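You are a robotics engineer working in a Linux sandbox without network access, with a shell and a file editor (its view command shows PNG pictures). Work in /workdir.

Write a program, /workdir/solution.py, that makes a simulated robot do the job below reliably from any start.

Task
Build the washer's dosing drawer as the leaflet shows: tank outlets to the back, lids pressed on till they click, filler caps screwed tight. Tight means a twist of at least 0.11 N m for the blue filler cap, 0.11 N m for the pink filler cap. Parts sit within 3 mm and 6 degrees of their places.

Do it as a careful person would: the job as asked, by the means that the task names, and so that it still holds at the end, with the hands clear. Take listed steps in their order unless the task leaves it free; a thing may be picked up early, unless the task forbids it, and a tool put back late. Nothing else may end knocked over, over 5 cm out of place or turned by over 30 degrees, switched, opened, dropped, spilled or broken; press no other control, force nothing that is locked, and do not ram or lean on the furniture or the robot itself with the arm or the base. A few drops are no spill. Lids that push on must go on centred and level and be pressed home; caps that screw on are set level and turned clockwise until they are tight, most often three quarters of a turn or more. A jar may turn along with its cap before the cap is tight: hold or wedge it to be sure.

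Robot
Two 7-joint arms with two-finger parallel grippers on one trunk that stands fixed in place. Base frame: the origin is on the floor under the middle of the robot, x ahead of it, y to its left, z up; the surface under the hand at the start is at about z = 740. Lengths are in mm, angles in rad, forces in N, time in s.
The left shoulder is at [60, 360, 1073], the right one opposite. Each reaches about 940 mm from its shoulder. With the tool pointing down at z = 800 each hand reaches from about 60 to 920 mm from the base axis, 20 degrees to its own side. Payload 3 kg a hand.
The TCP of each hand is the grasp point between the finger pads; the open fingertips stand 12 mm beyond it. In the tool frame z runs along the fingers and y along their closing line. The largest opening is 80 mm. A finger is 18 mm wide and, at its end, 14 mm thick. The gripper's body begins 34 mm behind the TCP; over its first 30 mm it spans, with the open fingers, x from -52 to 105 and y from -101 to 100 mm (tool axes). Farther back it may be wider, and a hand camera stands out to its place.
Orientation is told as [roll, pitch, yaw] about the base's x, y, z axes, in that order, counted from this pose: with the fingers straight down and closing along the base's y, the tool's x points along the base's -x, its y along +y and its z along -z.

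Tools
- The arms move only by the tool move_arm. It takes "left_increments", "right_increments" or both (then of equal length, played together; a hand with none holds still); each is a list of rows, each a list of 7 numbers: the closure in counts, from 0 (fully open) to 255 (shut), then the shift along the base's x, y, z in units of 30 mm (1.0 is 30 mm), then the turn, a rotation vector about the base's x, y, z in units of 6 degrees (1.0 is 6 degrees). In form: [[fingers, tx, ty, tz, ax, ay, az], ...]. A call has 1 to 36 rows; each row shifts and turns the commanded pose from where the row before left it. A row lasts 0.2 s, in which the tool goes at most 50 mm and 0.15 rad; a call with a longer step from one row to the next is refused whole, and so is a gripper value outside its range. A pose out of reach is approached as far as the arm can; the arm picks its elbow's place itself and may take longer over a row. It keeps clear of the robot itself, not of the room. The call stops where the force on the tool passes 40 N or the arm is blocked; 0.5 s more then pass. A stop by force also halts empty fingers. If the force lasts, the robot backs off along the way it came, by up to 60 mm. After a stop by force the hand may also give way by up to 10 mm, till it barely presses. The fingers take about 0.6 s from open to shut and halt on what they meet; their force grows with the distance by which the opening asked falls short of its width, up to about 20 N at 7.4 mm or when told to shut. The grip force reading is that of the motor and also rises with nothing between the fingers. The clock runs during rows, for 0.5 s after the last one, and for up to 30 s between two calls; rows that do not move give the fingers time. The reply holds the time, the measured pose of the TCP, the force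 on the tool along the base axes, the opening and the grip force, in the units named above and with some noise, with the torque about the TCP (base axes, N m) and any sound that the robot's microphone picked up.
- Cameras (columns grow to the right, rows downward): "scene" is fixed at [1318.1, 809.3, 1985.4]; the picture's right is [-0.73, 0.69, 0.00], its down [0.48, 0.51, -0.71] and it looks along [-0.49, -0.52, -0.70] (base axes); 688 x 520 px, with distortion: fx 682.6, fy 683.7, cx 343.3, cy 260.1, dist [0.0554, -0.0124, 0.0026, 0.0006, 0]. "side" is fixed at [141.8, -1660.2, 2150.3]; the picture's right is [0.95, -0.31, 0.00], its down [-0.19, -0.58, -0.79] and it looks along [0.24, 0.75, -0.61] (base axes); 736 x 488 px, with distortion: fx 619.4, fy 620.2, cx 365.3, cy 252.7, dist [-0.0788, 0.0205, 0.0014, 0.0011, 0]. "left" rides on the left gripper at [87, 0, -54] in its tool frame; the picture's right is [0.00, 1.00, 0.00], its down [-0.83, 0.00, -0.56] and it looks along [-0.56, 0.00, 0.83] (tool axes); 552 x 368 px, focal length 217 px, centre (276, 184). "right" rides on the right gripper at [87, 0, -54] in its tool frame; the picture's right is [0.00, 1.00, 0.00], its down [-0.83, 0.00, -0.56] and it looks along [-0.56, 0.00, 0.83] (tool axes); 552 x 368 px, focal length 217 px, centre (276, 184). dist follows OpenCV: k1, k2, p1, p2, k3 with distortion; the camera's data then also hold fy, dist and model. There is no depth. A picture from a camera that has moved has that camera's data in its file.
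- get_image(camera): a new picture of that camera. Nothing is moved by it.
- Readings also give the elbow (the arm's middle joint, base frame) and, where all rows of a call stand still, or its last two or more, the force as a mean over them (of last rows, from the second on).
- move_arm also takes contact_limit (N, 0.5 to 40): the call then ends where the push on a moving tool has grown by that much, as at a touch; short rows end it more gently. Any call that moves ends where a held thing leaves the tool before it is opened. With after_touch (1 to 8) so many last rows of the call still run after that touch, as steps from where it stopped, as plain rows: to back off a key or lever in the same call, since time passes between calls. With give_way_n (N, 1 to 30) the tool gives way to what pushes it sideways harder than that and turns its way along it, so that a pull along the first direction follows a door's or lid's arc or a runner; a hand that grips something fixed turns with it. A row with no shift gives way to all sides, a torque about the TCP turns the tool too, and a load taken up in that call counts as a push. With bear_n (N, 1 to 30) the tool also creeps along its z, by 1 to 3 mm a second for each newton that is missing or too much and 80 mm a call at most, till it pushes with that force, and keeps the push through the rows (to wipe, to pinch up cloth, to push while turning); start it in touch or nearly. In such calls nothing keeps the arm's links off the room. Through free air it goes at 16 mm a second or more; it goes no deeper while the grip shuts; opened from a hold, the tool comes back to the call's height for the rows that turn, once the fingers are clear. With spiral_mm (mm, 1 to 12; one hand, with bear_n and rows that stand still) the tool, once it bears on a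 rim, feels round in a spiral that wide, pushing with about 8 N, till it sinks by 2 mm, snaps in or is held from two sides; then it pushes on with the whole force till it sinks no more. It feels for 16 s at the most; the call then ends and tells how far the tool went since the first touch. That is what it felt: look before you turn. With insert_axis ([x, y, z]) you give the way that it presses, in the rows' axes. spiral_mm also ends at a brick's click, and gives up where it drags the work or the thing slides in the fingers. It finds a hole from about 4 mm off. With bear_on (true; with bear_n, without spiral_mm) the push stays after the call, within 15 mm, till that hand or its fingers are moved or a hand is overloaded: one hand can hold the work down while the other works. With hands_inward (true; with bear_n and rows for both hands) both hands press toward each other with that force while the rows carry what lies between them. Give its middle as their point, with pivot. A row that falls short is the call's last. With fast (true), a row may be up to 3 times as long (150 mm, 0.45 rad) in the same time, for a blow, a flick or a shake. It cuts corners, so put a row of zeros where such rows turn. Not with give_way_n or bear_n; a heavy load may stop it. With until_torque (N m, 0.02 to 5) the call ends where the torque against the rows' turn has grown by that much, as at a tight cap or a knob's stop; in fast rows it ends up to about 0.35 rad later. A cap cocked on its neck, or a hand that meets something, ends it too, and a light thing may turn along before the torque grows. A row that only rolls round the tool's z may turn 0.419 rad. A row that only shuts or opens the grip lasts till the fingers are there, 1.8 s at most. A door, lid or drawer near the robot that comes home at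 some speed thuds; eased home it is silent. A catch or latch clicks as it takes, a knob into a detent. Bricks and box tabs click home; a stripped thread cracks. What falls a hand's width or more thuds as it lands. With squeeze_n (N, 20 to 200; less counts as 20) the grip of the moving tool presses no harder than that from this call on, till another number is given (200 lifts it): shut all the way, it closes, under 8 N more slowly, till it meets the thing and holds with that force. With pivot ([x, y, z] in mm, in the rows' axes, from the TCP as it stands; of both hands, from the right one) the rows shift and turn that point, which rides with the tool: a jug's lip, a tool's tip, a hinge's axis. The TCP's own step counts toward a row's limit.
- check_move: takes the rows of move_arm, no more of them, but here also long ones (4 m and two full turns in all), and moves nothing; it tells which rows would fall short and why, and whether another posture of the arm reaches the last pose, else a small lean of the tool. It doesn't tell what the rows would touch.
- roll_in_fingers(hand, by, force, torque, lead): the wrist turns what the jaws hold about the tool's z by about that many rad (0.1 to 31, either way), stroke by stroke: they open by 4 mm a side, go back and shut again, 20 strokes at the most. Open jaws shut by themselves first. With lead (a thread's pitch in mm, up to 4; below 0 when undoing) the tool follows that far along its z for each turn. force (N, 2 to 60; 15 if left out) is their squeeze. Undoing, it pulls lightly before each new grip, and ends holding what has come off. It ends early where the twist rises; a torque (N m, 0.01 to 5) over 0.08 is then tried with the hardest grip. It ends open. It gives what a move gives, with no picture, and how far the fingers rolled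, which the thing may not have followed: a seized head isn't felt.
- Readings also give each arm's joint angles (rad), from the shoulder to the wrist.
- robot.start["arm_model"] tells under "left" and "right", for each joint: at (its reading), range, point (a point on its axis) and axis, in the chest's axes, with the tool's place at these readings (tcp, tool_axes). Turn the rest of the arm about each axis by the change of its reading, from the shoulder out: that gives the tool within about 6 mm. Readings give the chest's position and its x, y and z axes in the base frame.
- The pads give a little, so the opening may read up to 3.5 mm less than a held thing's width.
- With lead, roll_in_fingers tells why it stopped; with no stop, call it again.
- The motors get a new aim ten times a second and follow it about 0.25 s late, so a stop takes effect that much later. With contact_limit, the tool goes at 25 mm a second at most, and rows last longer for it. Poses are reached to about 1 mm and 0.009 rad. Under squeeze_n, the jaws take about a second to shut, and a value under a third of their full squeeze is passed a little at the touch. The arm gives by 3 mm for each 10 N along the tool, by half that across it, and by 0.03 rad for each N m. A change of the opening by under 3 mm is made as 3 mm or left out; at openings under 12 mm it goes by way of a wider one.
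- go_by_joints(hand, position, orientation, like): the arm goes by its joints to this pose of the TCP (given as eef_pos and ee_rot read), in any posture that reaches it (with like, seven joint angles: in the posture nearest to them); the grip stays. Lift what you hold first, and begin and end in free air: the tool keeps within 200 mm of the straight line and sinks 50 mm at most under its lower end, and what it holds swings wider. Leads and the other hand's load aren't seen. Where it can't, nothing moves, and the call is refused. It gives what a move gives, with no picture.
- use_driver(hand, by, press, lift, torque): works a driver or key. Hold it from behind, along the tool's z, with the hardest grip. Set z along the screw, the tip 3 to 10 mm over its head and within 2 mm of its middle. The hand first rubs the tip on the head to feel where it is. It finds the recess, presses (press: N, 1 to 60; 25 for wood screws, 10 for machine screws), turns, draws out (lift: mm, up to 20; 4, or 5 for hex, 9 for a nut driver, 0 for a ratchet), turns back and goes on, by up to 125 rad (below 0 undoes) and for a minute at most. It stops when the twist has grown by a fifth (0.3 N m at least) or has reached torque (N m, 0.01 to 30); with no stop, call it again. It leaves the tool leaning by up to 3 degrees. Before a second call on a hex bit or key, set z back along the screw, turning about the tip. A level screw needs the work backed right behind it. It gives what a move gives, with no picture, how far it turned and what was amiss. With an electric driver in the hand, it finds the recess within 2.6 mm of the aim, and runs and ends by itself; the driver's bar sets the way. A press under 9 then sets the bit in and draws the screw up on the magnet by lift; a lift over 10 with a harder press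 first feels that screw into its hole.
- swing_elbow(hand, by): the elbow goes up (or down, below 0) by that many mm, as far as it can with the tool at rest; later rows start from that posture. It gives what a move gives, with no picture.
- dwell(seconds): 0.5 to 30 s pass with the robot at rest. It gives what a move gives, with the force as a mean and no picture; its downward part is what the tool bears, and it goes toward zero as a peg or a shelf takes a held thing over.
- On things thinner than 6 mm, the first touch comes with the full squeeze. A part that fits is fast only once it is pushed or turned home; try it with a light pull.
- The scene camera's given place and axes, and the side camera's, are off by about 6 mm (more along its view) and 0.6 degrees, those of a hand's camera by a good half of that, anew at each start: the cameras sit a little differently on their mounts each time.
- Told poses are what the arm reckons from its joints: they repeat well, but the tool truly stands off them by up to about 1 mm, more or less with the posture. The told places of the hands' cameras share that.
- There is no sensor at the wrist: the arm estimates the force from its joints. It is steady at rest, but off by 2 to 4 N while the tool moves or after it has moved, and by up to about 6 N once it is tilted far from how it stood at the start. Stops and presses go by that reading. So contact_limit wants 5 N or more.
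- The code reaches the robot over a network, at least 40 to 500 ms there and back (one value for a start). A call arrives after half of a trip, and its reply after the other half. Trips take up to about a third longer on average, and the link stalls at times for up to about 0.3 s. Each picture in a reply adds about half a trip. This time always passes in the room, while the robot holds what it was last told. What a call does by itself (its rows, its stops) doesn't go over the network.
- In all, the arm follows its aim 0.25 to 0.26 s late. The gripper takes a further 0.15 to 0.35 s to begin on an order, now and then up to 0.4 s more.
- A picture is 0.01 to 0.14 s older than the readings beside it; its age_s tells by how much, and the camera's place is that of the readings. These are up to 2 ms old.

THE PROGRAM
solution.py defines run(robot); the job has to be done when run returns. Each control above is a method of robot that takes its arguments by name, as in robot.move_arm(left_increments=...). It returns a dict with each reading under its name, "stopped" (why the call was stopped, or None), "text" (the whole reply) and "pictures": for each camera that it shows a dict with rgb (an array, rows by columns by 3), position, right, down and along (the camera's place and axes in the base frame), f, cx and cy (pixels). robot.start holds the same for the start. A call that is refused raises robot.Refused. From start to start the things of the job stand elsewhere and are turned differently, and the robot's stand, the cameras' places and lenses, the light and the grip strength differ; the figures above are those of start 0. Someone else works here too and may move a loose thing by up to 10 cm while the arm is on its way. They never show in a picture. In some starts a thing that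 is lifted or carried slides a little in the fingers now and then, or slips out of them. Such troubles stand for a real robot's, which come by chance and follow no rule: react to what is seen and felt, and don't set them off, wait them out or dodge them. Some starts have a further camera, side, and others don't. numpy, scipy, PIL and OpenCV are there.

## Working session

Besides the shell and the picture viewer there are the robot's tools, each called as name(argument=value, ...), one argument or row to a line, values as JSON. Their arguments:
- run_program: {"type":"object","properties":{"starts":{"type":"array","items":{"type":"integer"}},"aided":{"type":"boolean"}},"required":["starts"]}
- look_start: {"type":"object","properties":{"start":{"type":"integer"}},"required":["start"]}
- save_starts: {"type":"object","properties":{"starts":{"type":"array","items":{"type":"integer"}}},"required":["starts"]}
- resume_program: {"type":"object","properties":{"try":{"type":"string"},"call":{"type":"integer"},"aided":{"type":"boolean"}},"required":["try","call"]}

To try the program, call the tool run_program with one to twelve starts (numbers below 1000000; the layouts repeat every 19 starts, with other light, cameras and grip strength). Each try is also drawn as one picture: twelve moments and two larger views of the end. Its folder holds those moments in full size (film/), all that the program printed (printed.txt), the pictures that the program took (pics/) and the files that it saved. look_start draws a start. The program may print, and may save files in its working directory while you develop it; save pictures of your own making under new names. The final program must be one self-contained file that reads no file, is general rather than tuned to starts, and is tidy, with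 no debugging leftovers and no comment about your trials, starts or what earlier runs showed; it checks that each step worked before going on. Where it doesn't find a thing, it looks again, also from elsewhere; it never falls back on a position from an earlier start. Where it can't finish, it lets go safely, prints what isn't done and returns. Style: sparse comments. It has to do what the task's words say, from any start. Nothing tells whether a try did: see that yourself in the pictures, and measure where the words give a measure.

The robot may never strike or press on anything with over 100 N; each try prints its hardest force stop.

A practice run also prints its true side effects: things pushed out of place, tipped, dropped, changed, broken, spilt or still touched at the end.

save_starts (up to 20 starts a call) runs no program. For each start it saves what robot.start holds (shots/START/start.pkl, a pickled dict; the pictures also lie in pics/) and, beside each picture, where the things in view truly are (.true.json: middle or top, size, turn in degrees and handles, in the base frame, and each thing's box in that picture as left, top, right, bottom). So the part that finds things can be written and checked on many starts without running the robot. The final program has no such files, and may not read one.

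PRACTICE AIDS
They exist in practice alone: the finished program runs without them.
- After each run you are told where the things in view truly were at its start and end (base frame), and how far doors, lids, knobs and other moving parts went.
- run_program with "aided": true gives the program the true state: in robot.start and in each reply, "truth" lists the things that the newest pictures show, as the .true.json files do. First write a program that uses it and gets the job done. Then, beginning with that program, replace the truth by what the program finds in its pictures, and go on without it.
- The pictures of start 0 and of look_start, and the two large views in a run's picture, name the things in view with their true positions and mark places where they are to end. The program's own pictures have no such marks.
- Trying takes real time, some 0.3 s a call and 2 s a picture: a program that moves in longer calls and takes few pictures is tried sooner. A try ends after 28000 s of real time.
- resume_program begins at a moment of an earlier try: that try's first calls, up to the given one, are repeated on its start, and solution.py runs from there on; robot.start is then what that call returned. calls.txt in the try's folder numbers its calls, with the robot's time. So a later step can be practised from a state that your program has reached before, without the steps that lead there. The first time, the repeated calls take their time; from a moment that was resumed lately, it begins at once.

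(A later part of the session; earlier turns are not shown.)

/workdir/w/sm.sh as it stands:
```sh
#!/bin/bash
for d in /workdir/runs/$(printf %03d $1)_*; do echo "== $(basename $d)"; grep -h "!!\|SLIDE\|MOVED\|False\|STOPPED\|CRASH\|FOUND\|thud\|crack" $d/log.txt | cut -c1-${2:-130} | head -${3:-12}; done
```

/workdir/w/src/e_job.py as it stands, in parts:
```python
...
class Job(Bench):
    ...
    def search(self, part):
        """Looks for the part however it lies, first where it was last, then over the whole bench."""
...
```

```bash
cd /workdir; w/sm.sh 28; echo; grep -n -B14 -A42 "not tight" runs/028_start17/log.txt | cut -c1-170 | head -75
```

```text
== 028_start16
  35   MOVED tub [-92.5 -10.1   0. ]
== 028_start17
 241    STOPPED the grip shut on nothing
 246 !! screw Trouble the blue filler cap is not tight
 258   MOVED tub [  5.1 -24.3  -0.1]
 258  FOUND blue filler cap (668.6 112.8 814.0 y-97.2) 9.00
== 028_start18
  35   MOVED tub [-70.4 -10.   -0. ]
== 028_start19
 204    SLIDE pink lid (25.6 -0.0 -18.1 y90.0) -> (25.4 0.1 -21.2 y90.0 t4.7,0.1)
 301   sits drawer front False [60.8 88.1 74.1  0.1 -0.1  0. ] 0.61
== 028_start20
  75    STOPPED stopped in row 4 (left hand): the held thing left the tool; the commanded pose is now the measured one
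  75 !! play Trouble the blue tank slipped out of the fingers
  87   sits blue tank False
  93  FOUND blue tank (682.2 253.9 744.0 y-89.6) 0.75
 120    STOPPED stopped in row 6 (right hand): the held thing left the tool; the commanded pose is now the measured one
 120 !! play Trouble the pink tank slipped out of the fingers
 132   sits pink tank False
 138  FOUND pink tank (688.2 -207.5 744.0 y-81.5) 0.76
 355   sits drawer front False [60.8 88.3 74.7  0.  -0.1  0. ] 0.59
== 028_start21

202- 224   pick ok ['blue filler cap'] t=438
203- 226    pic 55 l (655.0 137.4 848.9 y-29.6 t-0.1,-7.2)
204- 226   find tub True (655.9 76.5 740.0 y-89.8) 0.54/0.27 [55]
205- 226   sight blue filler cap seat (655.5 137.4 814.0 y-90.2)
206- 229    play l 7 [8] (654.3 138.6 832.9 y-30.0 t0.0,-7.2) STOP
207- 229   place ok ['blue filler cap'] t=450
208- 234    shut 0.0 (520.0 -399.5 999.9 y0.0)
209- 236    play r 9 [6] (612.1 -1.2 828.2 y90.1 t0.1,-47.9) STOP
210- 237    play r 1  (613.0 -0.8 827.6 y90.2 t-0.1,-48.1) e [0.9 0.4 5.4] F [ 0.1 -1.  10.9]
211- 239    play l 6 [8] (655.8 138.0 834.9 y-20.6 t0.2,-0.3) e [-0.   0.3  0.4]
212- 240    roll 11.188 (656.2 140.8 830.7 y91.2 t-0.3,0.4) None
213- 241    STOPPED the grip shut on nothing
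214- 241    roll 0.716 (663.1 135.0 830.6 y-74.2 t-0.1,-0.3) the grip shut on nothing
215- 244    play r 4  (611.2 -75.5 903.4 y90.1 t0.1,-47.8) e [-1.9 -0.2 -5.9]
216: 246 !! screw Trouble the blue filler cap is not tight
217- 254    pic 56 l (657.3 139.0 955.1 y70.0)
218- 256    pic 57 l (656.7 137.6 955.4 y-24.9)
219- 258    pic 58 l (656.0 136.0 955.3 y-120.2)
220- 258   find tub True (661.0 52.2 740.0 y-97.2) 0.51/0.26 [56, 57, 58]
221- 258   MOVED tub [  5.1 -24.3  -0.1]
222- 258   sits blue filler cap True [ 0.9  1.1 -0.4  0.2  0.3 -0. ] 0.58
223- 258  FOUND blue filler cap (668.6 112.8 814.0 y-97.2) 9.00
224- 261    shut 0.0 (519.7 -400.1 1000.5 y0.1)
225- 263    play r 10 [6] (607.3 -19.7 827.7 y82.7 t0.0,-48.2) STOP
226- 264    play r 1  (608.5 -19.5 827.5 y82.8 t-0.2,-48.4) e [1.2 0.2 5.8] F [ 0.  -2.3 12.1]
227- 266    play l 6 [8] (667.9 112.7 834.6 y-22.5) e [-0.7 -0.1  0.1]
228- 267    roll 4.032 (670.5 110.3 834.3 y-74.1 t-0.2,0.5) the twist at the wrist rose to the torque asked for
229- 270    play r 4  (596.8 -93.1 902.9 y82.8 t0.1,-48.1) e [-2.   0.6 -6. ]
230- 272   screw ok ['blue filler cap'] t=661
231- 274    pic 59 l (679.0 79.5 922.8 y-74.1)
232- 274   find tub True (661.4 51.0 739.9 y-98.2) 0.64/0.27 [59]
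233- 274   sits blue filler cap True [ 0.4 -0.1  0.6  0.1 -0.1 -0. ] 0.57
234- 274  mount ok ['blue filler cap'] t=662
235- 274   grip pink filler cap r (744.7 -288.9 758.5 y15.0) hold (0.0 0.0 14.5 y15.0) 46
236- 278    pic 60 r (744.7 -288.2 808.2 y15.0)
237- 278   find pink filler cap True (744.9 -287.6 744.0 y0.0) 0.74/0.29 [60]
238- 281    play r 7 [8] (744.2 -287.3 758.8 y14.9) e [-0.7  0.3  0.3]
239- 282    shut 31.2 (744.2 -287.2 759.1 y14.9 t-0.1,-0.3)
240- 283    pic 61 r (744.2 -287.2 759.1 y14.9 t-0.1,-0.3)
241- 283   pick ok ['pink filler cap'] t=681
242- 285    pic 62 r (651.7 -8.8 849.5 y36.8 t0.0,-0.7)
243- 285   find tub True (662.3 49.3 739.9 y-98.2) 0.61/0.30 [62]
244- 285   sight pink filler cap seat (653.5 -10.8 813.9 y-98.6)
245- 288    play r 7 [8] (653.8 -10.8 832.9 y36.3 t0.1,-0.3) STOP
246- 288   place ok ['pink filler cap'] t=692
247- 293    shut 0.0 (519.7 399.9 1000.0 y0.0 t0.0,-0.3)
248- 295    play l 9 [6] (629.4 132.5 828.0 y-98.5 t0.0,-48.0) STOP F [-1.  -4.4  1.2]
249- 296    play l 1  (629.8 133.6 827.9 y-98.5 t0.3,-48.1) e [0.4 1.1 5.9] F [-1.5 -4.5 14.8]
250- 298    play r 6 [8] (653.7 -10.1 833.8 y120.5) e [-0.6  0.3 -0.6]
251- 299    roll 9.25 (653.7 -11.6 831.6 y-50.5 t-0.0,-0.5) the twist at the wrist rose to the torque asked for
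252- 302    play l 4  (639.0 206.2 903.0 y-98.6 t0.1,-47.9) e [-1.4 -1.1 -6.6]
253- 304   screw ok ['pink filler cap'] t=763
254- 306    pic 63 r (675.8 -37.6 922.1 y-50.9)
255- 306   find tub True (662.2 48.9 739.9 y-98.2) 0.67/0.30 [63]
256- 306   sits pink filler cap True [-0.   0.  -0.2 -0.   0.   0. ] 0.62
257- 306  mount ok ['pink filler cap'] t=764
258- 306   grip drawer front l (812.8 374.4 808.0 y-92.6) hold (0.0 0.0 64.0 y0.0) 28
```

```bash
cd /workdir; grep -n -B14 -A14 "slipped" runs/028_start20/log.txt | cut -c1-190 | head -70
```

```text
58-  61    play r 14 [8] (657.7 30.4 790.7 y-0.1 t0.3,-0.0) STOP
59-  61   place ok ['gel flap'] t=158
60-  65    pic 20 r (690.0 29.8 893.2 y-0.1 t0.3,-0.0)
61-  65   find tub True (676.3 29.9 740.0 y-90.1) 0.66/0.34 [20]
62-  65   sits gel flap True [-0.2  0.1  0.3 -0.1 -0.   0.1] 0.72
63-  65  mount ok ['gel flap'] t=163
64-  65   grip blue tank l (685.1 252.8 795.0 y-0.1) hold (0.0 3.0 51.0 y90.0) 68
65-  69    pic 21 l (684.6 253.1 846.0 y-0.2)
66-  69   find blue tank True (682.5 252.8 744.0 y-90.0) 0.72/0.53 [21]
67-  72    play l 7 [8] (686.1 252.8 794.2 y-0.0 t-0.2,-0.2) e [ 0.7  0.  -0.8]
68-  73    shut 53.9 (686.1 252.9 794.3 y0.1)
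69-  74    pic 22 l (686.1 252.9 794.3 y0.1)
70-  74   pick ok ['blue tank'] t=182
71-  75    STOPPED stopped in row 4 (left hand): the held thing left the tool; the commanded pose is now the measured one
72:  75 !! play Trouble the blue tank slipped out of the fingers
73-  83    pic 23 l (681.7 236.9 955.2 y70.3 t0.3,-0.0)
74-  85    pic 24 l (683.3 236.4 954.8 y-25.2)
75-  87    pic 25 l (680.8 236.2 955.4 y-120.2)
76-  87   find blue lid True (700.3 343.2 744.0 y75.1) 0.78/0.48 [23, 24, 25]
77-  87   find drawer front True (815.5 331.1 744.0 y-90.3) 0.67/0.52 [23, 24, 25]
78-  87   sits blue tank False
79-  87   trace blue tank 0.72 (682.2 254.0 744.0 y-89.6) [23, 24, 25] 7s
80-  89    pic 26 l (688.2 267.5 926.4 y70.2)
81-  91    pic 27 l (694.6 248.6 927.2 y-25.0 t0.2,0.2)
82-  93    pic 28 l (676.1 240.8 927.8 y-120.3)
83-  93   trace blue tank 0.75 (682.2 253.9 744.0 y-89.6) [26, 27, 28] 2s
84-  93  FOUND blue tank (682.2 253.9 744.0 y-89.6) 0.75
85-  93   grip blue tank l (685.2 254.0 795.0 y0.4) hold (0.0 3.0 51.0 y90.0) 68
86-  96    pic 29 l (686.0 253.9 844.7 y0.7 t-0.2,0.1)
--
95- 106    play l 15 [8] (678.6 92.0 794.7 y-0.1 t0.1,-0.2) STOP
96- 106   place ok ['blue tank'] t=260
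97- 110    pic 32 l (698.9 92.1 929.0 y-0.1)
98- 110   find tub True (674.3 31.5 740.0 y-90.1) 0.68/0.39 [32]
99- 110   sits blue tank True [-0.   0.  -0.6  0.1  0.1 -0.1] 0.80
100- 110  mount ok ['blue tank'] t=264
101- 110   grip pink tank r (691.4 -197.6 795.0 y7.0) hold (0.0 3.0 51.0 y90.0) 68
102- 114    pic 33 r (691.6 -197.0 844.3 y7.0 t-0.3,0.1)
103- 114   find pink tank True (688.6 -197.7 744.0 y-83.1) 0.77/0.60 [33]
104- 117    play r 7 [8] (692.1 -197.1 794.6 y6.9 t0.3,-0.0) e [ 0.5  0.2 -0.4]
105- 118    shut 53.9 (692.2 -197.2 794.8 y6.9 t0.3,-0.0)
106- 119    pic 34 r (692.2 -197.2 794.8 y6.9 t0.3,-0.0)
107- 119   pick ok ['pink tank'] t=283
108- 120    STOPPED stopped in row 6 (right hand): the held thing left the tool; the commanded pose is now the measured one
109: 120 !! play Trouble the pink tank slipped out of the fingers
110- 128    pic 35 r (684.2 -146.6 955.3 y-69.9)
111- 130    pic 36 r (685.4 -147.0 955.4 y25.3 t-0.3,-0.0)
112- 132    pic 37 r (684.4 -144.9 955.4 y120.1 t0.2,0.3)
113- 132   find pink lid True (699.3 -284.4 744.0 y-83.1) 0.75/0.45 [35, 36, 37]
114- 132   sits pink tank False
115- 132   trace pink tank 0.81 (688.5 -207.7 744.0 y-81.5) [35, 36, 37] 6s
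116- 134    pic 38 r (694.2 -221.8 926.6 y-70.5)
117- 136    pic 39 r (701.7 -201.3 927.9 y25.2)
118- 138    pic 40 r (680.9 -195.3 928.2 y119.8)
119- 138   trace pink tank 0.76 (688.2 -207.5 744.0 y-81.5) [38, 39, 40] 2s
120- 138  FOUND pink tank (688.2 -207.5 744.0 y-81.5) 0.76
121- 138   grip pink tank r (691.2 -207.0 795.0 y8.5) hold (0.0 3.0 51.0 y90.0) 68
122- 141    pic 41 r (691.0 -207.0 844.9 y8.2)
123- 141   find pink tank True (688.2 -207.0 744.0 y-81.5) 0.77/0.60 [41]
```

```bash
cd /workdir; sed -n 232,247p runs/028_start17/calls.txt | cut -c1-260; ls runs/028_start17 runs/028_start17/film | grep -v pkl | head -40; grep -h "roll" runs/028_*/log.txt | cut -c1-110; grep -h "roll" runs/02[245]_*/log.txt | awk '{print $3}' | tr '\n' ' '
```

```text
232 454.4 s move_arm
233 455.8 s move_arm
234 457.1 s move_arm
235 462.3 s move_arm
236 464.8 s move_arm
237 465.7 s move_arm
238 466.7 s move_arm
239 468.7 s move_arm
240 535.8 s roll_in_fingers
241 563.1 s roll_in_fingers
242 564.5 s move_arm
243 565.4 s move_arm
244 567.0 s move_arm
245 568.1 s move_arm
246 572.5 s move_arm
247 573.4 s move_arm
runs/028_start17:
calls.txt
film
film.png
log.txt
pics
printed.txt
solution.py

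runs/028_start17/film:
00_0s.png
01_38s.png
02_61s.png
03_106s.png
04_138s.png
05_176s.png
06_222s.png
07_280s.png
08_351s.png
09_457s.png
10_652s.png
11_829s.png
 241    roll 9.477 (607.5 -13.6 830.3 y-172.5 t-0.2,0.4) the twist at the wrist rose to the torque asked for
 273    roll 9.407 (606.4 -137.0 829.5 y-25.7 t0.1,-0.6) the twist at the wrist rose to the torque asked for
 240    roll 11.188 (656.2 140.8 830.7 y91.2 t-0.3,0.4) None
 241    roll 0.716 (663.1 135.0 830.6 y-74.2 t-0.1,-0.3) the grip shut on nothing
 267    roll 4.032 (670.5 110.3 834.3 y-74.1 t-0.2,0.5) the twist at the wrist rose to the torque asked for
 299    roll 9.25 (653.7 -11.6 831.6 y-50.5 t-0.0,-0.5) the twist at the wrist rose to the torque asked for
 245    roll 9.233 (657.2 -56.3 831.5 y-175.3 t-0.5,0.4) the twist at the wrist rose to the torque asked for
 279    roll 9.407 (654.0 -180.3 831.6 y-32.3) the twist at the wrist rose to the torque asked for
 242    roll 9.512 (556.0 40.9 831.4 y155.2 t0.1,0.6) the twist at the wrist rose to the torque asked for
 274    roll 9.564 (556.3 -82.0 831.0 y-42.3 t-0.4,0.1) the twist at the wrist rose to the torque asked for
 296    roll 9.39 (673.4 93.2 830.2 y-178.9 t-0.0,0.9) the twist at the wrist rose to the torque asked for
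 328    roll 9.233 (672.7 -30.9 830.3 y-38.3 t-0.3,0.2) the twist at the wrist rose to the torque asked for
 238    roll 9.425 (660.1 87.2 831.1 y-169.8) the twist at the wrist rose to the torque asked for
 270    roll 9.233 (659.4 -34.2 830.7 y-35.8 t0.2,0.5) the twist at the wrist rose to the torque asked for
10.367 9.407 9.407 9.564 9.477 9.233 9.407 9.407 9.128 9.407 9.093 9.407 9.407 9.407 9.233 9.407 9.25 9.529 9.076 9.809 9.582 9.407 9.477 
```

View /workdir/runs/028_start17/film.png

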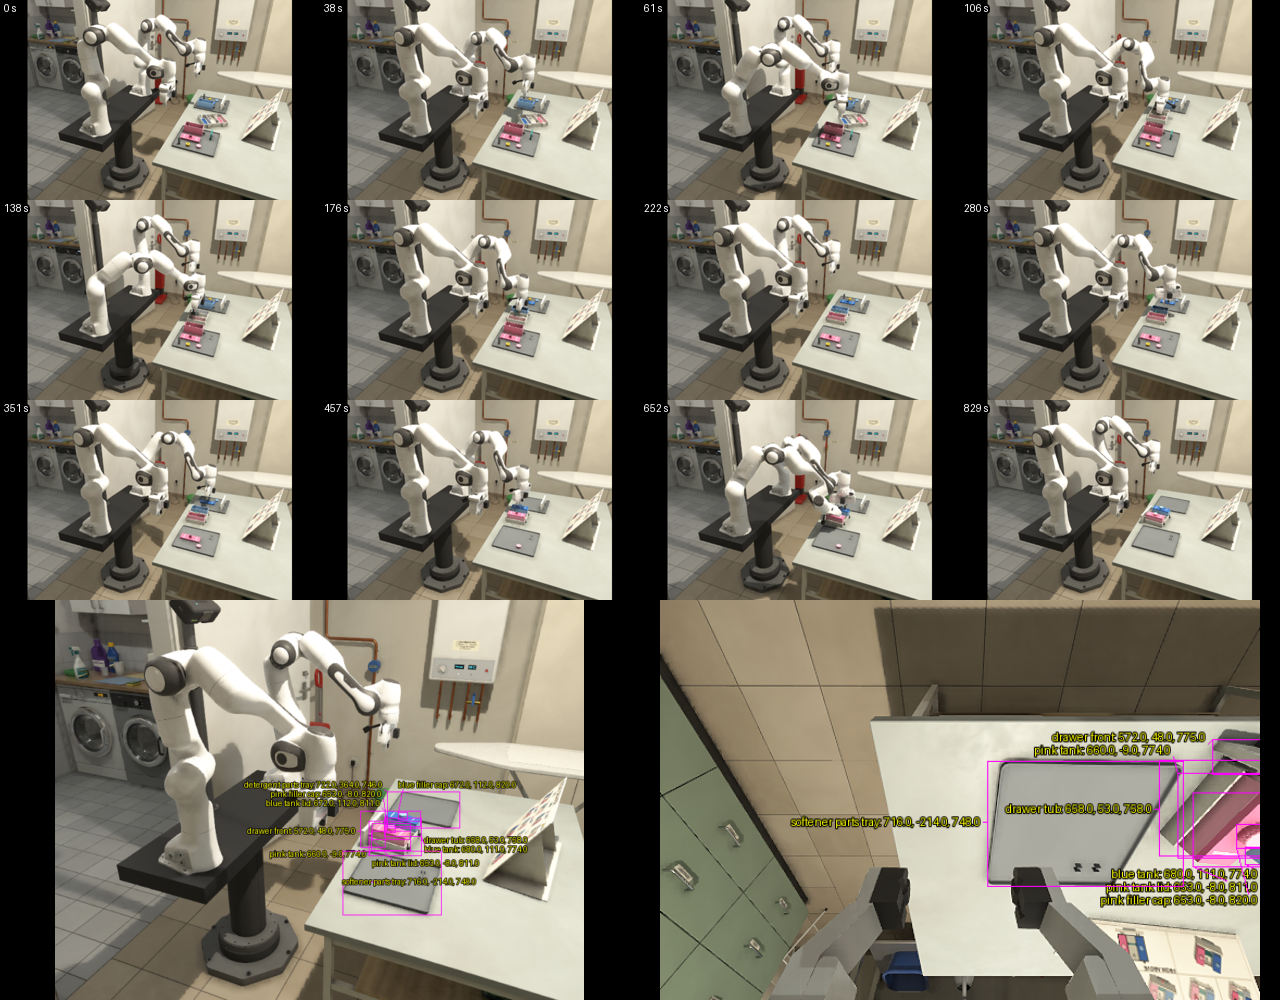

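```bash
cd /workdir; cat > solution.py <<'E'
import numpy as np
def tr(r):
    out=[]
    for t in r.get('truth') or []:
        if any(w in t['name'] for w in ('tub','blue filler')) and 'tube' not in t['name']: out.append({k:v for k,v in t.items() if k in('name','middle','turn','turned','turn_deg')})
    print(out)
def show(r):
    print('\n'.join(l[:200] for l in r['text'].splitlines() if not any(w in l for w in ('joint','elbow','chest','picture'))))
def run(robot):
    tr(robot.get_image(camera='scene'))
    r=robot.roll_in_fingers(hand='left',by=12,force=20,torque=0.3,lead=3); show(r)
    tr(robot.get_image(camera='scene')); robot.get_image(camera='left')
    r=robot.roll_in_fingers(hand='left',by=12,force=20,torque=0.3,lead=3); show(r)
    tr(robot.get_image(camera='scene')); robot.get_image(camera='left')
E
```

```text
(no output)
```

resume_program(
  try="028_start17",
  call=239,
  aided=true,
)

```text
start 17: the program ran to its end; ended at 573 s after 7 calls; force stops 0; side effects: dd lid1 is still touched; picture: runs/029_start17/film.png
truly, at the start (base frame, mm): drawer tub middle [775.0, 57.0, 758.0], turned 32.0 degrees; blue tank middle [684.0, 288.0, 774.0], turned -92.0 degrees; filter tube middle [630.0, 456.0, 768.0], turned -92.0 degrees; level float middle [687.0, 450.0, 752.0], turned -92.0 degrees; pink tank middle [683.0, -135.0, 774.0], turned -91.0 degrees; filter tube middle [620.0, -300.0, 768.0], turned -91.0 degrees; level float middle [677.0, -297.0, 752.0], turned -91.0 degrees; gel flap middle [801.0, -155.0, 768.0], turned -91.0 degrees; drawer front middle [811.0, 360.0, 779.0], turned -92.0 degrees; blue tank lid middle [680.0, 374.0, 755.0], turned -92.0 degrees; blue filler cap middle [750.0, 447.0, 751.0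], turned -92.0 degrees; pink tank lid middle [674.0, -221.0, 755.0], turned -91.0 degrees; pink filler cap middle [744.0, -287.0, 751.0], turned -118.0 degrees; softener parts tray middle [716.0, -214.0, 748.0], turned -91.0 degrees; detergent parts tray middle [722.0, 364.0, 746.0], turned -92.0 degrees
truly, at the end (base frame, mm): drawer tub middle [650.0, 74.0, 758.0], turned -94.0 degrees; blue tank middle [667.0, 134.0, 774.0], turned -94.0 degrees; filter tube middle [696.0, 132.0, 772.0], turned -136.0 degrees; level float middle [628.0, 137.0, 756.0], turned -137.0 degrees; pink tank middle [658.0, 12.0, 774.0], turned -95.0 degrees; filter tube middle [687.0, 10.0, 772.0], turned -65.0 degrees; level float middle [619.0, 16.0, 756.0], turned -65.0 degrees; gel flap middle [637.0, 75.0, 768.0], turned -94.0 degrees; drawer front middle [811.0, 360.0, 779.0], turned -92.0 degrees; blue tank lid middle [660.0, 135.0, 811.0], turned -95.0 degrees; blue filler cap middle [660.0, 135.0, 820.0], turned 53.0 degrees; pink tank lid middle [651.0, 13.0, 811.0], turned -95.0 degrees; pink filler cap middle [744.0, -287.0, 751.0], turned -118.0 degrees; softener parts tray middle [716.0, -214.0, 748.0], turned -91.0 degrees; detergent parts tray middle [722.0, 364.0, 746.0], turned -92.0 degrees
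truly, parts that move: green mailer left front ear turns from 90 (shut) to 0 (open) degrees: -0 at the start, -0 to -0 on the way, -0 at the end; green mailer front wall turns from 90 (shut) to 0 (open) degrees: 0 at the start, 0 to 0 on the way, 0 at the end; green mailer right front ear turns from 90 (shut) to 0 (open) degrees: -0 at the start, -0 to -0 on the way, -0 at the end
[{'name': 'drawer tub'}, {'name': 'blue filler cap'}]
t: 515.6
left_eef_pos: [656.0, 136.9, 831.3]
left_ee_rot: [0.0, 0.006, -2.934]
left_contact_force: [-1.2, -0.7, 0.5]
left_mean force: [-1.3, -0.75, 0.52]
left_wrist_torque: [-0.1, 0.01, -0.04]
left_opening: 48.4
left_gripper_force: 0.1
right_eef_pos: [612.6, -1.0, 827.7]
right_ee_rot: [-0.004, -0.839, 1.576]
right_contact_force: [0.4, -1.1, 10.2]
right_mean force: [0.46, -0.97, 10.21]
right_wrist_torque: [0.21, -0.03, 0.08]
right_opening: 0.0
right_gripper_force: 27.0
fingers rolled: 12.008
strokes: 5
[{'name': 'drawer tub'}, {'name': 'blue filler cap'}]
t: 572.1
left_eef_pos: [657.3, 134.6, 831.8]
left_ee_rot: [0.0, -0.013, -0.112]
left_contact_force: [-1.7, -0.9, -0.5]
left_mean force: [-1.55, -0.84, -0.68]
left_wrist_torque: [0.0, -0.27, -0.04]
left_opening: 48.8
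left_gripper_force: 0.1
right_eef_pos: [612.5, -1.0, 827.8]
right_ee_rot: [-0.004, -0.839, 1.576]
right_contact_force: [1.0, -1.3, 11.4]
right_mean force: [0.94, -1.35, 11.36]
right_wrist_torque: [0.12, 0.0, 0.04]
right_opening: 0.0
right_gripper_force: 27.6
fingers rolled: 6.528
strokes: 6
stopped: the twist at the wrist rose to the torque asked for
[{'name': 'drawer tub'}, {'name': 'blue filler cap'}]
```

```bash
cd /workdir; cat > solution.py <<'E'
import numpy as np
def tr(r):
    print([{k:v for k,v in t.items() if k not in('box','size','handles')} for t in r.get('truth') or [] if t['name'] in('drawer tub','blue filler cap')])
def show(r):
    print({k:r.get(k) for k in ('t','left_eef_pos','left_wrist_torque','right_eef_pos','right_contact_force','fingers rolled','strokes','stopped')})
def run(robot):
    show(robot.move_arm(right_increments=[[255,0,0,-4.5/30,0,0,0]]))
    tr(robot.get_image(camera='scene'))
    for i in range(2):
        r=robot.roll_in_fingers(hand='left',by=12,force=20,torque=0.3,lead=3); show(r)
        tr(robot.get_image(camera='scene'))
E
```

```text
(no output)
```

resume_program(
  try="028_start17",
  call=239,
  aided=true,
)

```text
start 17: the program ran to its end; ended at 597 s after 6 calls; force stops 0; side effects: dd lid1 is still touched; picture: runs/030_start17/film.png
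truly, at the start (base frame, mm): drawer tub middle [775.0, 57.0, 758.0], turned 32.0 degrees; blue tank middle [684.0, 288.0, 774.0], turned -92.0 degrees; filter tube middle [630.0, 456.0, 768.0], turned -92.0 degrees; level float middle [687.0, 450.0, 752.0], turned -92.0 degrees; pink tank middle [683.0, -135.0, 774.0], turned -91.0 degrees; filter tube middle [620.0, -300.0, 768.0], turned -91.0 degrees; level float middle [677.0, -297.0, 752.0], turned -91.0 degrees; gel flap middle [801.0, -155.0, 768.0], turned -91.0 degrees; drawer front middle [811.0, 360.0, 779.0], turned -92.0 degrees; blue tank lid middle [680.0, 374.0, 755.0], turned -92.0 degrees; blue filler cap middle [750.0, 447.0, 751.0], turned -92.0 degrees; pink tank lid middle [674.0, -221.0, 755.0], turned -91.0 degrees; pink filler cap middle [744.0, -287.0, 751.0], turned -118.0 degrees; softener parts tray middle [716.0, -214.0, 748.0], turned -91.0 degrees; detergent parts tray middle [722.0, 364.0, 746.0], turned -92.0 degrees
truly, at the end (base frame, mm): drawer tub middle [651.0, 76.0, 758.0], turned -90.0 degrees; blue tank middle [664.0, 136.0, 774.0], turned -90.0 degrees; pink tank middle [664.0, 15.0, 774.0], turned -90.0 degrees; gel flap middle [637.0, 75.0, 768.0], turned -90.0 degrees; drawer front middle [811.0, 360.0, 779.0], turned -92.0 degrees; blue tank lid middle [657.0, 136.0, 811.0], turned -90.0 degrees; blue filler cap middle [657.0, 136.0, 820.0], turned 57.0 degrees; pink tank lid middle [657.0, 15.0, 810.0], turned -90.0 degrees; pink filler cap middle [744.0, -287.0, 751.0], turned -118.0 degrees; softener parts tray middle [716.0, -214.0, 748.0], turned -91.0 degrees; detergent parts tray middle [722.0, 364.0, 746.0], turned -92.0 degrees
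{'t': 469.6, 'left_eef_pos': [655.5, 138.0, 835.2], 'left_wrist_torque': [0.05, -0.03, 0.25], 'right_eef_pos': [613.6, -0.9, 827.3], 'right_contact_force': [0.0, -1.8, 18.0], 'fingers rolled': None, 'strokes': None, 'stopped': None}
[{'name': 'drawer tub', 'centre': [651.0, 76.0, 758.0], 'yaw': -90.0, 'tilt': 0, 'foot_top_z': [740.0, 776.0]}, {'name': 'blue filler cap', 'centre': [656.0, 138.0, 825.0], 'yaw': -123.0, 'tilt': 0, 'foot_top_z': [818.0, 832.0]}]
{'t': 534.7, 'left_eef_pos': [655.3, 138.2, 833.1], 'left_wrist_torque': [0.05, 0.02, 0.08], 'right_eef_pos': [613.5, -0.8, 827.3], 'right_contact_force': [-0.9, -0.9, 18.5], 'fingers rolled': 11.17, 'strokes': 7, 'stopped': None}
[{'name': 'drawer tub', 'centre': [651.0, 76.0, 758.0], 'yaw': -90.0, 'tilt': 0, 'foot_top_z': [740.0, 776.0]}, {'name': 'blue filler cap', 'centre': [655.0, 137.0, 820.0], 'yaw': 57.0, 'tilt': 0, 'foot_top_z': [813.0, 827.0]}]
{'t': 596.3, 'left_eef_pos': [657.7, 135.1, 832.7], 'left_wrist_torque': [-0.15, -0.25, -0.14], 'right_eef_pos': [613.3, -0.9, 827.3], 'right_contact_force': [0.2, -1.2, 18.8], 'fingers rolled': 12.008, 'strokes': 5, 'stopped': None}
[{'name': 'drawer tub', 'centre': [651.0, 76.0, 758.0], 'yaw': -90.0, 'tilt': 0, 'foot_top_z': [740.0, 776.0]}, {'name': 'blue filler cap', 'centre': [657.0, 136.0, 820.0], 'yaw': 57.0, 'tilt': 0, 'foot_top_z': [813.0, 827.0]}]
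```

```bash
cd /workdir; cat > solution.py <<'E'
import numpy as np
def tr(r):
    return [(t['centre'][2],t['yaw']) for t in r.get('truth') or [] if t['name'] in('drawer tub','blue filler cap')]
def run(robot):
    robot.move_arm(right_increments=[[255,0,0,-4.5/30,0,0,0]])
    r=robot.roll_in_fingers(hand='left',by=7.8,force=20,torque=0.3,lead=3); print(r['fingers rolled'],r['left_joint angles'][6],r['left_eef_pos'],tr(robot.get_image(camera='scene')))
    r=robot.move_arm(left_increments=[[100,0,0,0,0,0,4]]*4); print(r['left_joint angles'][6])
    r=robot.move_arm(left_increments=[[255,0,0,0,0,0,0]]); print(r['left_opening'],r['left_gripper_force'],r['left_wrist_torque'])
    for i in range(16):
        r=robot.move_arm(left_increments=[[255,0,0,0,0,0,-0.5]]*3+[[255,0,0,0,0,0,0]]*3)
        print(round(np.degrees(r['left_ee_rot'][2])),r['left_wrist_torque'][2],tr(robot.get_image(camera='scene')))
E
```

```text
(no output)
```

resume_program(
  try="028_start17",
  call=239,
  aided=true,
)

```text
start 17: the program ran to its end; ended at 543 s after 37 calls; force stops 0; side effects: dd cap0 is still touched; dd lid1 is still touched; picture: runs/031_start17/film.png
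truly, at the start (base frame, mm): drawer tub middle [775.0, 57.0, 758.0], turned 32.0 degrees; blue tank middle [684.0, 288.0, 774.0], turned -92.0 degrees; filter tube middle [630.0, 456.0, 768.0], turned -92.0 degrees; level float middle [687.0, 450.0, 752.0], turned -92.0 degrees; pink tank middle [683.0, -135.0, 774.0], turned -91.0 degrees; filter tube middle [620.0, -300.0, 768.0], turned -91.0 degrees; level float middle [677.0, -297.0, 752.0], turned -91.0 degrees; gel flap middle [801.0, -155.0, 768.0], turned -91.0 degrees; drawer front middle [811.0, 360.0, 779.0], turned -92.0 degrees; blue tank lid middle [680.0, 374.0, 755.0], turned -92.0 degrees; blue filler cap middle [750.0, 447.0, 751.0], turned -92.0 degrees; pink tank lid middle [674.0, -221.0, 755.0], turned -91.0 degrees; pink filler cap middle [744.0, -287.0, 751.0], turned -118.0 degrees; softener parts tray middle [716.0, -214.0, 748.0], turned -91.0 degrees; detergent parts tray middle [722.0, 364.0, 746.0], turned -92.0 degrees
truly, at the end (base frame, mm): drawer tub middle [651.0, 76.0, 758.0], turned -90.0 degrees; blue tank middle [663.0, 137.0, 775.0], turned -90.0 degrees; pink tank middle [664.0, 15.0, 774.0], turned -90.0 degrees; gel flap middle [637.0, 76.0, 768.0], turned -90.0 degrees; drawer front middle [811.0, 360.0, 779.0], turned -92.0 degrees; blue tank lid middle [656.0, 137.0, 812.0], turned -91.0 degrees; blue filler cap middle [655.0, 137.0, 821.0], turned 56.0 degrees; pink tank lid middle [657.0, 15.0, 810.0], turned -90.0 degrees; pink filler cap middle [744.0, -287.0, 751.0], turned -118.0 degrees; softener parts tray middle [716.0, -214.0, 748.0], turned -91.0 degrees; detergent parts tray middle [722.0, 364.0, 746.0], turned -92.0 degrees
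7.802 -1.269 [655.0, 137.2, 832.0] [(758.0, -89.0), (821.0, 150.0)]
0.218
30.8 36.2 [-0.22, -0.06, 0.12]
-20 -0.04 [(758.0, -89.0), (821.0, 142.0)]
-29 0.04 [(758.0, -89.0), (821.0, 133.0)]
-38 -0.02 [(758.0, -89.0), (821.0, 124.0)]
-47 0.03 [(758.0, -89.0), (821.0, 115.0)]
-56 -0.03 [(758.0, -89.0), (821.0, 106.0)]
-65 0.01 [(758.0, -89.0), (822.0, 97.0)]
-74 -0.05 [(758.0, -89.0), (821.0, 88.0)]
-83 0.01 [(758.0, -89.0), (821.0, 79.0)]
-92 0.01 [(758.0, -89.0), (821.0, 70.0)]
-101 -0.02 [(758.0, -89.0), (821.0, 61.0)]
-110 0.02 [(758.0, -89.0), (821.0, 57.0)]
-119 0.29 [(758.0, -90.0), (821.0, 56.0)]
-128 0.12 [(758.0, -90.0), (821.0, 56.0)]
-137 0.3 [(758.0, -90.0), (821.0, 56.0)]
-146 0.12 [(758.0, -90.0), (822.0, 56.0)]
-155 0.22 [(758.0, -90.0), (821.0, 56.0)]
```

```bash
cd /workdir; cat > solution.py <<'E'
import numpy as np
def tr(r):
    return [(t['centre'],t['yaw']) for t in r.get('truth') or [] if t['name'] in('blue filler cap',)]
def run(robot):
    robot.move_arm(right_increments=[[255,0,0,-4.5/30,0,0,0]])
    def roll(**k):
        r=robot.roll_in_fingers(hand='left',**k); print(k,'->',r['fingers rolled'],r['strokes'],r['t'],(r['stopped'] or '')[-20:],r['left_eef_pos'],tr(robot.get_image(camera='scene')),[l for l in r['text'].splitlines() if 'heard' in l])
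    roll(by=12,force=20,torque=0.2,lead=3)
    roll(by=3,force=20,torque=0.2,lead=0.1)
    roll(by=3,force=50,torque=0.2,lead=0.1)
    roll(by=3,force=50,torque=0.15,lead=0.1)
    roll(by=-4,force=50,lead=-3)
    roll(by=7,force=50,torque=0.2,lead=3)
    roll(by=-4,force=50,lead=-3)
    roll(by=7,force=50,torque=0.15,lead=3)
    roll(by=-4,force=50,lead=-3)
    roll(by=7,force=50,torque=0.25,lead=3)
E
```

```text
(no output)
```

resume_program(
  try="028_start17",
  call=239,
  aided=true,
)

```text
start 17: the program ran to its end; ended at 623 s after 21 calls; force stops 0; side effects: dd lid1 is still touched; picture: runs/032_start17/film.png
truly, at the start (base frame, mm): drawer tub middle [775.0, 57.0, 758.0], turned 32.0 degrees; blue tank middle [684.0, 288.0, 774.0], turned -92.0 degrees; filter tube middle [630.0, 456.0, 768.0], turned -92.0 degrees; level float middle [687.0, 450.0, 752.0], turned -92.0 degrees; pink tank middle [683.0, -135.0, 774.0], turned -91.0 degrees; filter tube middle [620.0, -300.0, 768.0], turned -91.0 degrees; level float middle [677.0, -297.0, 752.0], turned -91.0 degrees; gel flap middle [801.0, -155.0, 768.0], turned -91.0 degrees; drawer front middle [811.0, 360.0, 779.0], turned -92.0 degrees; blue tank lid middle [680.0, 374.0, 755.0], turned -92.0 degrees; blue filler cap middle [750.0, 447.0, 751.0], turned -92.0 degrees; pink tank lid middle [674.0, -221.0, 755.0], turned -91.0 degrees; pink filler cap middle [744.0, -287.0, 751.0], turned -118.0 degrees; softener parts tray middle [716.0, -214.0, 748.0], turned -91.0 degrees; detergent parts tray middle [722.0, 364.0, 746.0], turned -92.0 degrees
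truly, at the end (base frame, mm): drawer tub middle [657.0, 78.0, 758.0], turned -92.0 degrees; blue tank middle [673.0, 140.0, 774.0], turned -92.0 degrees; pink tank middle [668.0, 17.0, 774.0], turned -92.0 degrees; gel flap middle [643.0, 79.0, 768.0], turned -92.0 degrees; drawer front middle [811.0, 360.0, 779.0], turned -92.0 degrees; blue tank lid middle [665.0, 140.0, 811.0], turned -92.0 degrees; blue filler cap middle [665.0, 140.0, 822.0], turned -62.0 degrees; pink tank lid middle [661.0, 17.0, 810.0], turned -93.0 degrees; pink filler cap middle [744.0, -287.0, 751.0], turned -118.0 degrees; softener parts tray middle [716.0, -214.0, 748.0], turned -91.0 degrees; detergent parts tray middle [722.0, 364.0, 746.0], turned -92.0 degrees
{'by': 12, 'force': 20, 'torque': 0.2, 'lead': 3} -> 9.39 5 510.9 the torque asked for [654.1, 137.1, 831.3] [([655.0, 137.0, 820.0], 61.0)] []
{'by': 3, 'force': 20, 'torque': 0.2, 'lead': 0.1} -> 0.035 2 524.6 the torque asked for [655.5, 137.4, 831.3] [([656.0, 137.0, 820.0], 58.0)] []
{'by': 3, 'force': 50, 'torque': 0.2, 'lead': 0.1} -> 0.017 2 535.9 ad and is still held [654.6, 137.4, 831.0] [([655.0, 138.0, 820.0], 62.0)] []
{'by': 3, 'force': 50, 'torque': 0.15, 'lead': 0.1} -> 0.035 2 549.0 the torque asked for [654.3, 137.4, 831.5] [([655.0, 138.0, 820.0], 60.0)] []
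{'by': -4, 'force': 50, 'lead': -3} -> -3.997 2 561.7  [652.3, 137.1, 836.0] [([655.0, 137.0, 822.0], -71.0)] []
{'by': 7, 'force': 50, 'torque': 0.2, 'lead': 3} -> 4.032 3 580.2 the torque asked for [652.5, 137.3, 836.9] [([653.0, 138.0, 820.0], 61.0)] []
{'by': -4, 'force': 50, 'lead': -3} -> -3.857 3 614.6 grip shut on nothing [650.5, 137.2, 842.1] [([665.0, 140.0, 822.0], -62.0)] []
{'by': 7, 'force': 50, 'torque': 0.15, 'lead': 3} -> 0.0 0 617.2 ut, and hold nothing [650.5, 137.2, 842.1] [([665.0, 140.0, 822.0], -62.0)] []
{'by': -4, 'force': 50, 'lead': -3} -> 0.0 0 619.8 ut, and hold nothing [650.5, 137.2, 842.1] [([665.0, 140.0, 822.0], -62.0)] []
{'by': 7, 'force': 50, 'torque': 0.25, 'lead': 3} -> 0.0 0 622.5 ut, and hold nothing [650.5, 137.1, 842.1] [([665.0, 140.0, 822.0], -62.0)] []
```

```bash
cd /workdir; cat > solution.py <<'E'
import numpy as np
def tr(r):
    return [t['yaw'] for t in r.get('truth') or [] if t['name'] in('blue filler cap','blue tank lid')]
def run(robot):
    robot.move_arm(right_increments=[[255,0,0,-4.5/30,0,0,0]])
    r=robot.roll_in_fingers(hand='left',by=8.9,force=20,torque=0.3,lead=3); print(r['fingers rolled'],r['left_joint angles'][6],r['left_eef_pos'],tr(robot.get_image(camera='scene')))
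    robot.move_arm(left_increments=[[100,0,0,0,0,0,4]]*2)
    robot.move_arm(left_increments=[[255,0,0,0,0,0,0]])
    def turn(step,n,**k):
        r=robot.move_arm(left_increments=[[255,0,0,0,0,0,step/6]]*n,**k)
        print(step,n,k,'hand %.1f'%np.degrees(r['left_ee_rot'][2]),r['left_wrist_torque'][2],tr(robot.get_image(camera='scene')),(r['stopped'] or '')[:60])
    turn(-1,10)
    for q in (0.06,0.11,0.16,0.22):
        turn(-1,36,until_torque=q)
        turn(0.7,10,until_torque=q)
        turn(3,6)
        turn(-1,4)
E
```

```text
(no output)
```

resume_program(
  try="028_start17",
  call=239,
  aided=true,
)

```text
start 17: the program ran to its end; ended at 556 s after 39 calls; force stops 0; side effects: dd cap0 is still touched; dd lid1 is still touched; picture: runs/033_start17/film.png
truly, at the start (base frame, mm): drawer tub middle [775.0, 57.0, 758.0], turned 32.0 degrees; blue tank middle [684.0, 288.0, 774.0], turned -92.0 degrees; filter tube middle [630.0, 456.0, 768.0], turned -92.0 degrees; level float middle [687.0, 450.0, 752.0], turned -92.0 degrees; pink tank middle [683.0, -135.0, 774.0], turned -91.0 degrees; filter tube middle [620.0, -300.0, 768.0], turned -91.0 degrees; level float middle [677.0, -297.0, 752.0], turned -91.0 degrees; gel flap middle [801.0, -155.0, 768.0], turned -91.0 degrees; drawer front middle [811.0, 360.0, 779.0], turned -92.0 degrees; blue tank lid middle [680.0, 374.0, 755.0], turned -92.0 degrees; blue filler cap middle [750.0, 447.0, 751.0], turned -92.0 degrees; pink tank lid middle [674.0, -221.0, 755.0], turned -91.0 degrees; pink filler cap middle [744.0, -287.0, 751.0], turned -118.0 degrees; softener parts tray middle [716.0, -214.0, 748.0], turned -91.0 degrees; detergent parts tray middle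 [722.0, 364.0, 746.0], turned -92.0 degrees
truly, at the end (base frame, mm): drawer tub middle [651.0, 76.0, 758.0], turned -89.0 degrees; blue tank middle [663.0, 138.0, 774.0], turned -89.0 degrees; pink tank middle [665.0, 16.0, 774.0], turned -90.0 degrees; gel flap middle [637.0, 76.0, 768.0], turned -89.0 degrees; drawer front middle [811.0, 360.0, 779.0], turned -92.0 degrees; blue tank lid middle [656.0, 138.0, 811.0], turned -90.0 degrees; blue filler cap middle [656.0, 138.0, 821.0], turned 97.0 degrees; pink tank lid middle [657.0, 15.0, 811.0], turned -90.0 degrees; pink filler cap middle [744.0, -287.0, 751.0], turned -118.0 degrees; softener parts tray middle [716.0, -214.0, 748.0], turned -91.0 degrees; detergent parts tray middle [722.0, 364.0, 746.0], turned -92.0 degrees
8.901 -2.257 [654.7, 137.5, 831.3] [-90.0, 87.0]
-1 10 {} hand -132.2 0.1 [-90.0, 78.0] 
-1 36 {'until_torque': 0.06} hand -145.7 0.05 [-89.0, 65.0] stopped in row 16 (left hand): the torque grew by the amount
0.7 10 {'until_torque': 0.06} hand -145.1 0.01 [-89.0, 66.0] stopped in row 3 (left hand): the torque grew by the amount 
3 6 {} hand -127.3 -0.01 [-89.0, 84.0] 
-1 4 {} hand -131.4 0.02 [-90.0, 80.0] 
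-1 36 {'until_torque': 0.11} hand -133.3 0.04 [-90.0, 78.0] stopped in row 3 (left hand): the torque grew by the amount 
0.7 10 {'until_torque': 0.11} hand -132.1 0.05 [-89.0, 79.0] stopped in row 4 (left hand): the torque grew by the amount 
3 6 {} hand -114.1 -0.01 [-89.0, 97.0] 
-1 4 {} hand -118.1 -0.12 [-90.0, 93.0] 
-1 36 {'until_torque': 0.16} hand -134.1 0.01 [-90.0, 77.0] stopped in row 17 (left hand): the torque grew by the amount
0.7 10 {'until_torque': 0.16} hand -127.1 -0.11 [-89.0, 84.0] 
3 6 {} hand -109.1 -0.05 [-89.0, 102.0] 
-1 4 {} hand -113.0 0.03 [-90.0, 98.0] 
-1 36 {'until_torque': 0.22} hand -134.8 0.09 [-90.0, 76.0] stopped in row 24 (left hand): the torque grew by the amount
0.7 10 {'until_torque': 0.22} hand -127.7 0.02 [-89.0, 83.0] 
3 6 {} hand -109.8 0.05 [-89.0, 101.0] 
-1 4 {} hand -113.6 0.07 [-90.0, 97.0]
```

```bash
cd /workdir; python3 - <<'E'
import re
T={16:((-100,63,-91),(-90,60,-91)),17:((-92,48,-99),(-118,85,-99)),18:((-83,65,-93),(-91,71,-93)),19:((-92,59,-89),(-92,106,-90)),20:((-90,58,-92),(-83,65,-91)),21:((-80,70,-91),(-29,136,-91))}
for s,v in T.items():
    L=open(f'runs/028_start{s}/log.txt').read().splitlines()
    for c,(y0,y1,lid) in zip(('blue','pink'),v):
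        i=[k for k,l in enumerate(L) if f"pick ok ['{c} filler cap']" in l][0]
        yp=float(re.search(r' y(-?[\d.]+)',L[i-1]).group(1))
        j=[k for k,l in enumerate(L) if f"place ok ['{c} filler cap']" in l][0]
        yq=float(re.search(r' y(-?[\d.]+)',L[j-1]).group(1))
        ys=float(re.search(r' y(-?[\d.]+)',L[j-2]).group(1))
        r=[l.split()[2] for l in L[j:j+8] if ' roll ' in l]
        print(s,c,round((y0+yq-yp-ys-(y1-lid))%360+360,1),r)
E
```

```text
16 blue 540.9 ['9.477']
16 pink 538.8 ['9.407']
17 blue 541.2 ['11.188', '0.716']
17 pink 538.0 ['9.25']
18 blue 539.1 ['9.233']
18 pink 540.3 ['9.407']
19 blue 539.9 ['9.512']
19 pink 537.1 ['9.564']
20 blue 540.2 ['9.39']
20 pink 540.9 ['9.233']
21 blue 538.9 ['9.425']
21 pink 539.2 ['9.233']
```

```bash
cd /workdir; cat > solution.py <<'E'
import numpy as np
def tr(r):
    return [t['yaw'] for t in r.get('truth') or [] if t['name'] in('blue filler cap','blue tank lid')]
def run(robot):
    robot.move_arm(right_increments=[[255,0,0,-4.5/30,0,0,0]])
    r=robot.roll_in_fingers(hand='left',by=8.7,force=20,torque=0.3,lead=3)
    def turn(step,n,c=255,**k):
        r=robot.move_arm(left_increments=[[c,0,0,0,0,0,step/6]]*n,**k)
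        print(c,step,n,k,'hand %.1f'%np.degrees(r['left_ee_rot'][2]),r['left_wrist_torque'][2],tr(robot.get_image(camera='scene')) if c==255 else '',(r['stopped'] or '')[:20])
    turn(20,4,100)
    turn(-1,4,100)
    turn(-1,36,100,until_torque=0.11)
    turn(-1,36,100,until_torque=0.11)
    turn(20,6,100)
    turn(0,1)
    turn(-1,4)
    for q in (0.16,0.16,0.16): turn(-1,36,until_torque=q)
    for q in (0.1,0.1): turn(1,15,until_torque=q)
    for q in (0.15,0.2,0.25,0.2):
        r=robot.roll_in_fingers(hand='left',by=3,force=20,torque=q,lead=0.1); print(q,r['fingers rolled'],r['stopped'],tr(robot.get_image(camera='scene')))
    r=robot.roll_in_fingers(hand='left',by=3,force=50,torque=.2,lead=0.1); print(r['fingers rolled'],r['stopped'],tr(robot.get_image(camera='scene')))
E
```

```text
(no output)
```

resume_program(
  try="028_start17",
  call=239,
  aided=true,
)

```text
start 17: the program ran to its end; ended at 611 s after 31 calls; force stops 0; side effects: dd cap0 is still touched; dd lid1 is still touched; picture: runs/034_start17/film.png
truly, at the start (base frame, mm): drawer tub middle [775.0, 57.0, 758.0], turned 32.0 degrees; blue tank middle [684.0, 288.0, 774.0], turned -92.0 degrees; filter tube middle [630.0, 456.0, 768.0], turned -92.0 degrees; level float middle [687.0, 450.0, 752.0], turned -92.0 degrees; pink tank middle [683.0, -135.0, 774.0], turned -91.0 degrees; filter tube middle [620.0, -300.0, 768.0], turned -91.0 degrees; level float middle [677.0, -297.0, 752.0], turned -91.0 degrees; gel flap middle [801.0, -155.0, 768.0], turned -91.0 degrees; drawer front middle [811.0, 360.0, 779.0], turned -92.0 degrees; blue tank lid middle [680.0, 374.0, 755.0], turned -92.0 degrees; blue filler cap middle [750.0, 447.0, 751.0], turned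 -92.0 degrees; pink tank lid middle [674.0, -221.0, 755.0], turned -91.0 degrees; pink filler cap middle [744.0, -287.0, 751.0], turned -118.0 degrees; softener parts tray middle [716.0, -214.0, 748.0], turned -91.0 degrees; detergent parts tray middle [722.0, 364.0, 746.0], turned -92.0 degrees
truly, at the end (base frame, mm): drawer tub middle [641.0, 75.0, 758.0], turned -98.0 degrees; blue tank middle [662.0, 134.0, 774.0], turned -98.0 degrees; pink tank middle [646.0, 13.0, 774.0], turned -98.0 degrees; gel flap middle [627.0, 77.0, 768.0], turned -98.0 degrees; drawer front middle [811.0, 360.0, 779.0], turned -92.0 degrees; blue tank lid middle [654.0, 135.0, 811.0], turned -98.0 degrees; blue filler cap middle [654.0, 135.0, 820.0], turned 50.0 degrees; pink tank lid middle [639.0, 14.0, 811.0], turned -98.0 degrees; pink filler cap middle [744.0, -287.0, 751.0], turned -118.0 degrees; softener parts tray middle [716.0, -214.0, 748.0], turned -91.0 degrees; detergent parts tray middle [722.0, 364.0, 746.0], turned -92.0 degrees
100 20 4 {} hand -78.5 0.02  
100 -1 4 {} hand -82.9 0.07  
100 -1 36 {'until_torque': 0.11} hand -119.1 0.1  
100 -1 36 {'until_torque': 0.11} hand -154.9 0.13  
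100 20 6 {} hand -34.6 -0.1  
255 0 1 {} hand -35.0 0.04 [-90.0, 100.0] 
255 -1 4 {} hand -39.0 -0.02 [-90.0, 96.0] 
255 -1 36 {'until_torque': 0.16} hand -61.0 -0.06 [-89.0, 74.0] stopped in row 24 (l
255 -1 36 {'until_torque': 0.16} hand -63.4 -0.01 [-90.0, 71.0] stopped in row 4 (le
255 -1 36 {'until_torque': 0.16} hand -65.7 -0.02 [-90.0, 69.0] stopped in row 4 (le
255 1 15 {'until_torque': 0.1} hand -64.1 -0.07 [-89.0, 71.0] stopped in row 3 (le
255 1 15 {'until_torque': 0.1} hand -63.6 0.12 [-89.0, 71.0] stopped in row 2 (le
0.15 0.035 the twist at the wrist rose to the torque asked for [-89.0, 67.0]
0.2 0.489 the twist at the wrist rose to the torque asked for [-99.0, 48.0]
0.25 0.192 the twist at the wrist rose to the torque asked for [-99.0, 48.0]
0.2 0.157 the twist at the wrist rose to the torque asked for [-98.0, 49.0]
0.017 it has come off its thread and is still held [-98.0, 50.0]
```

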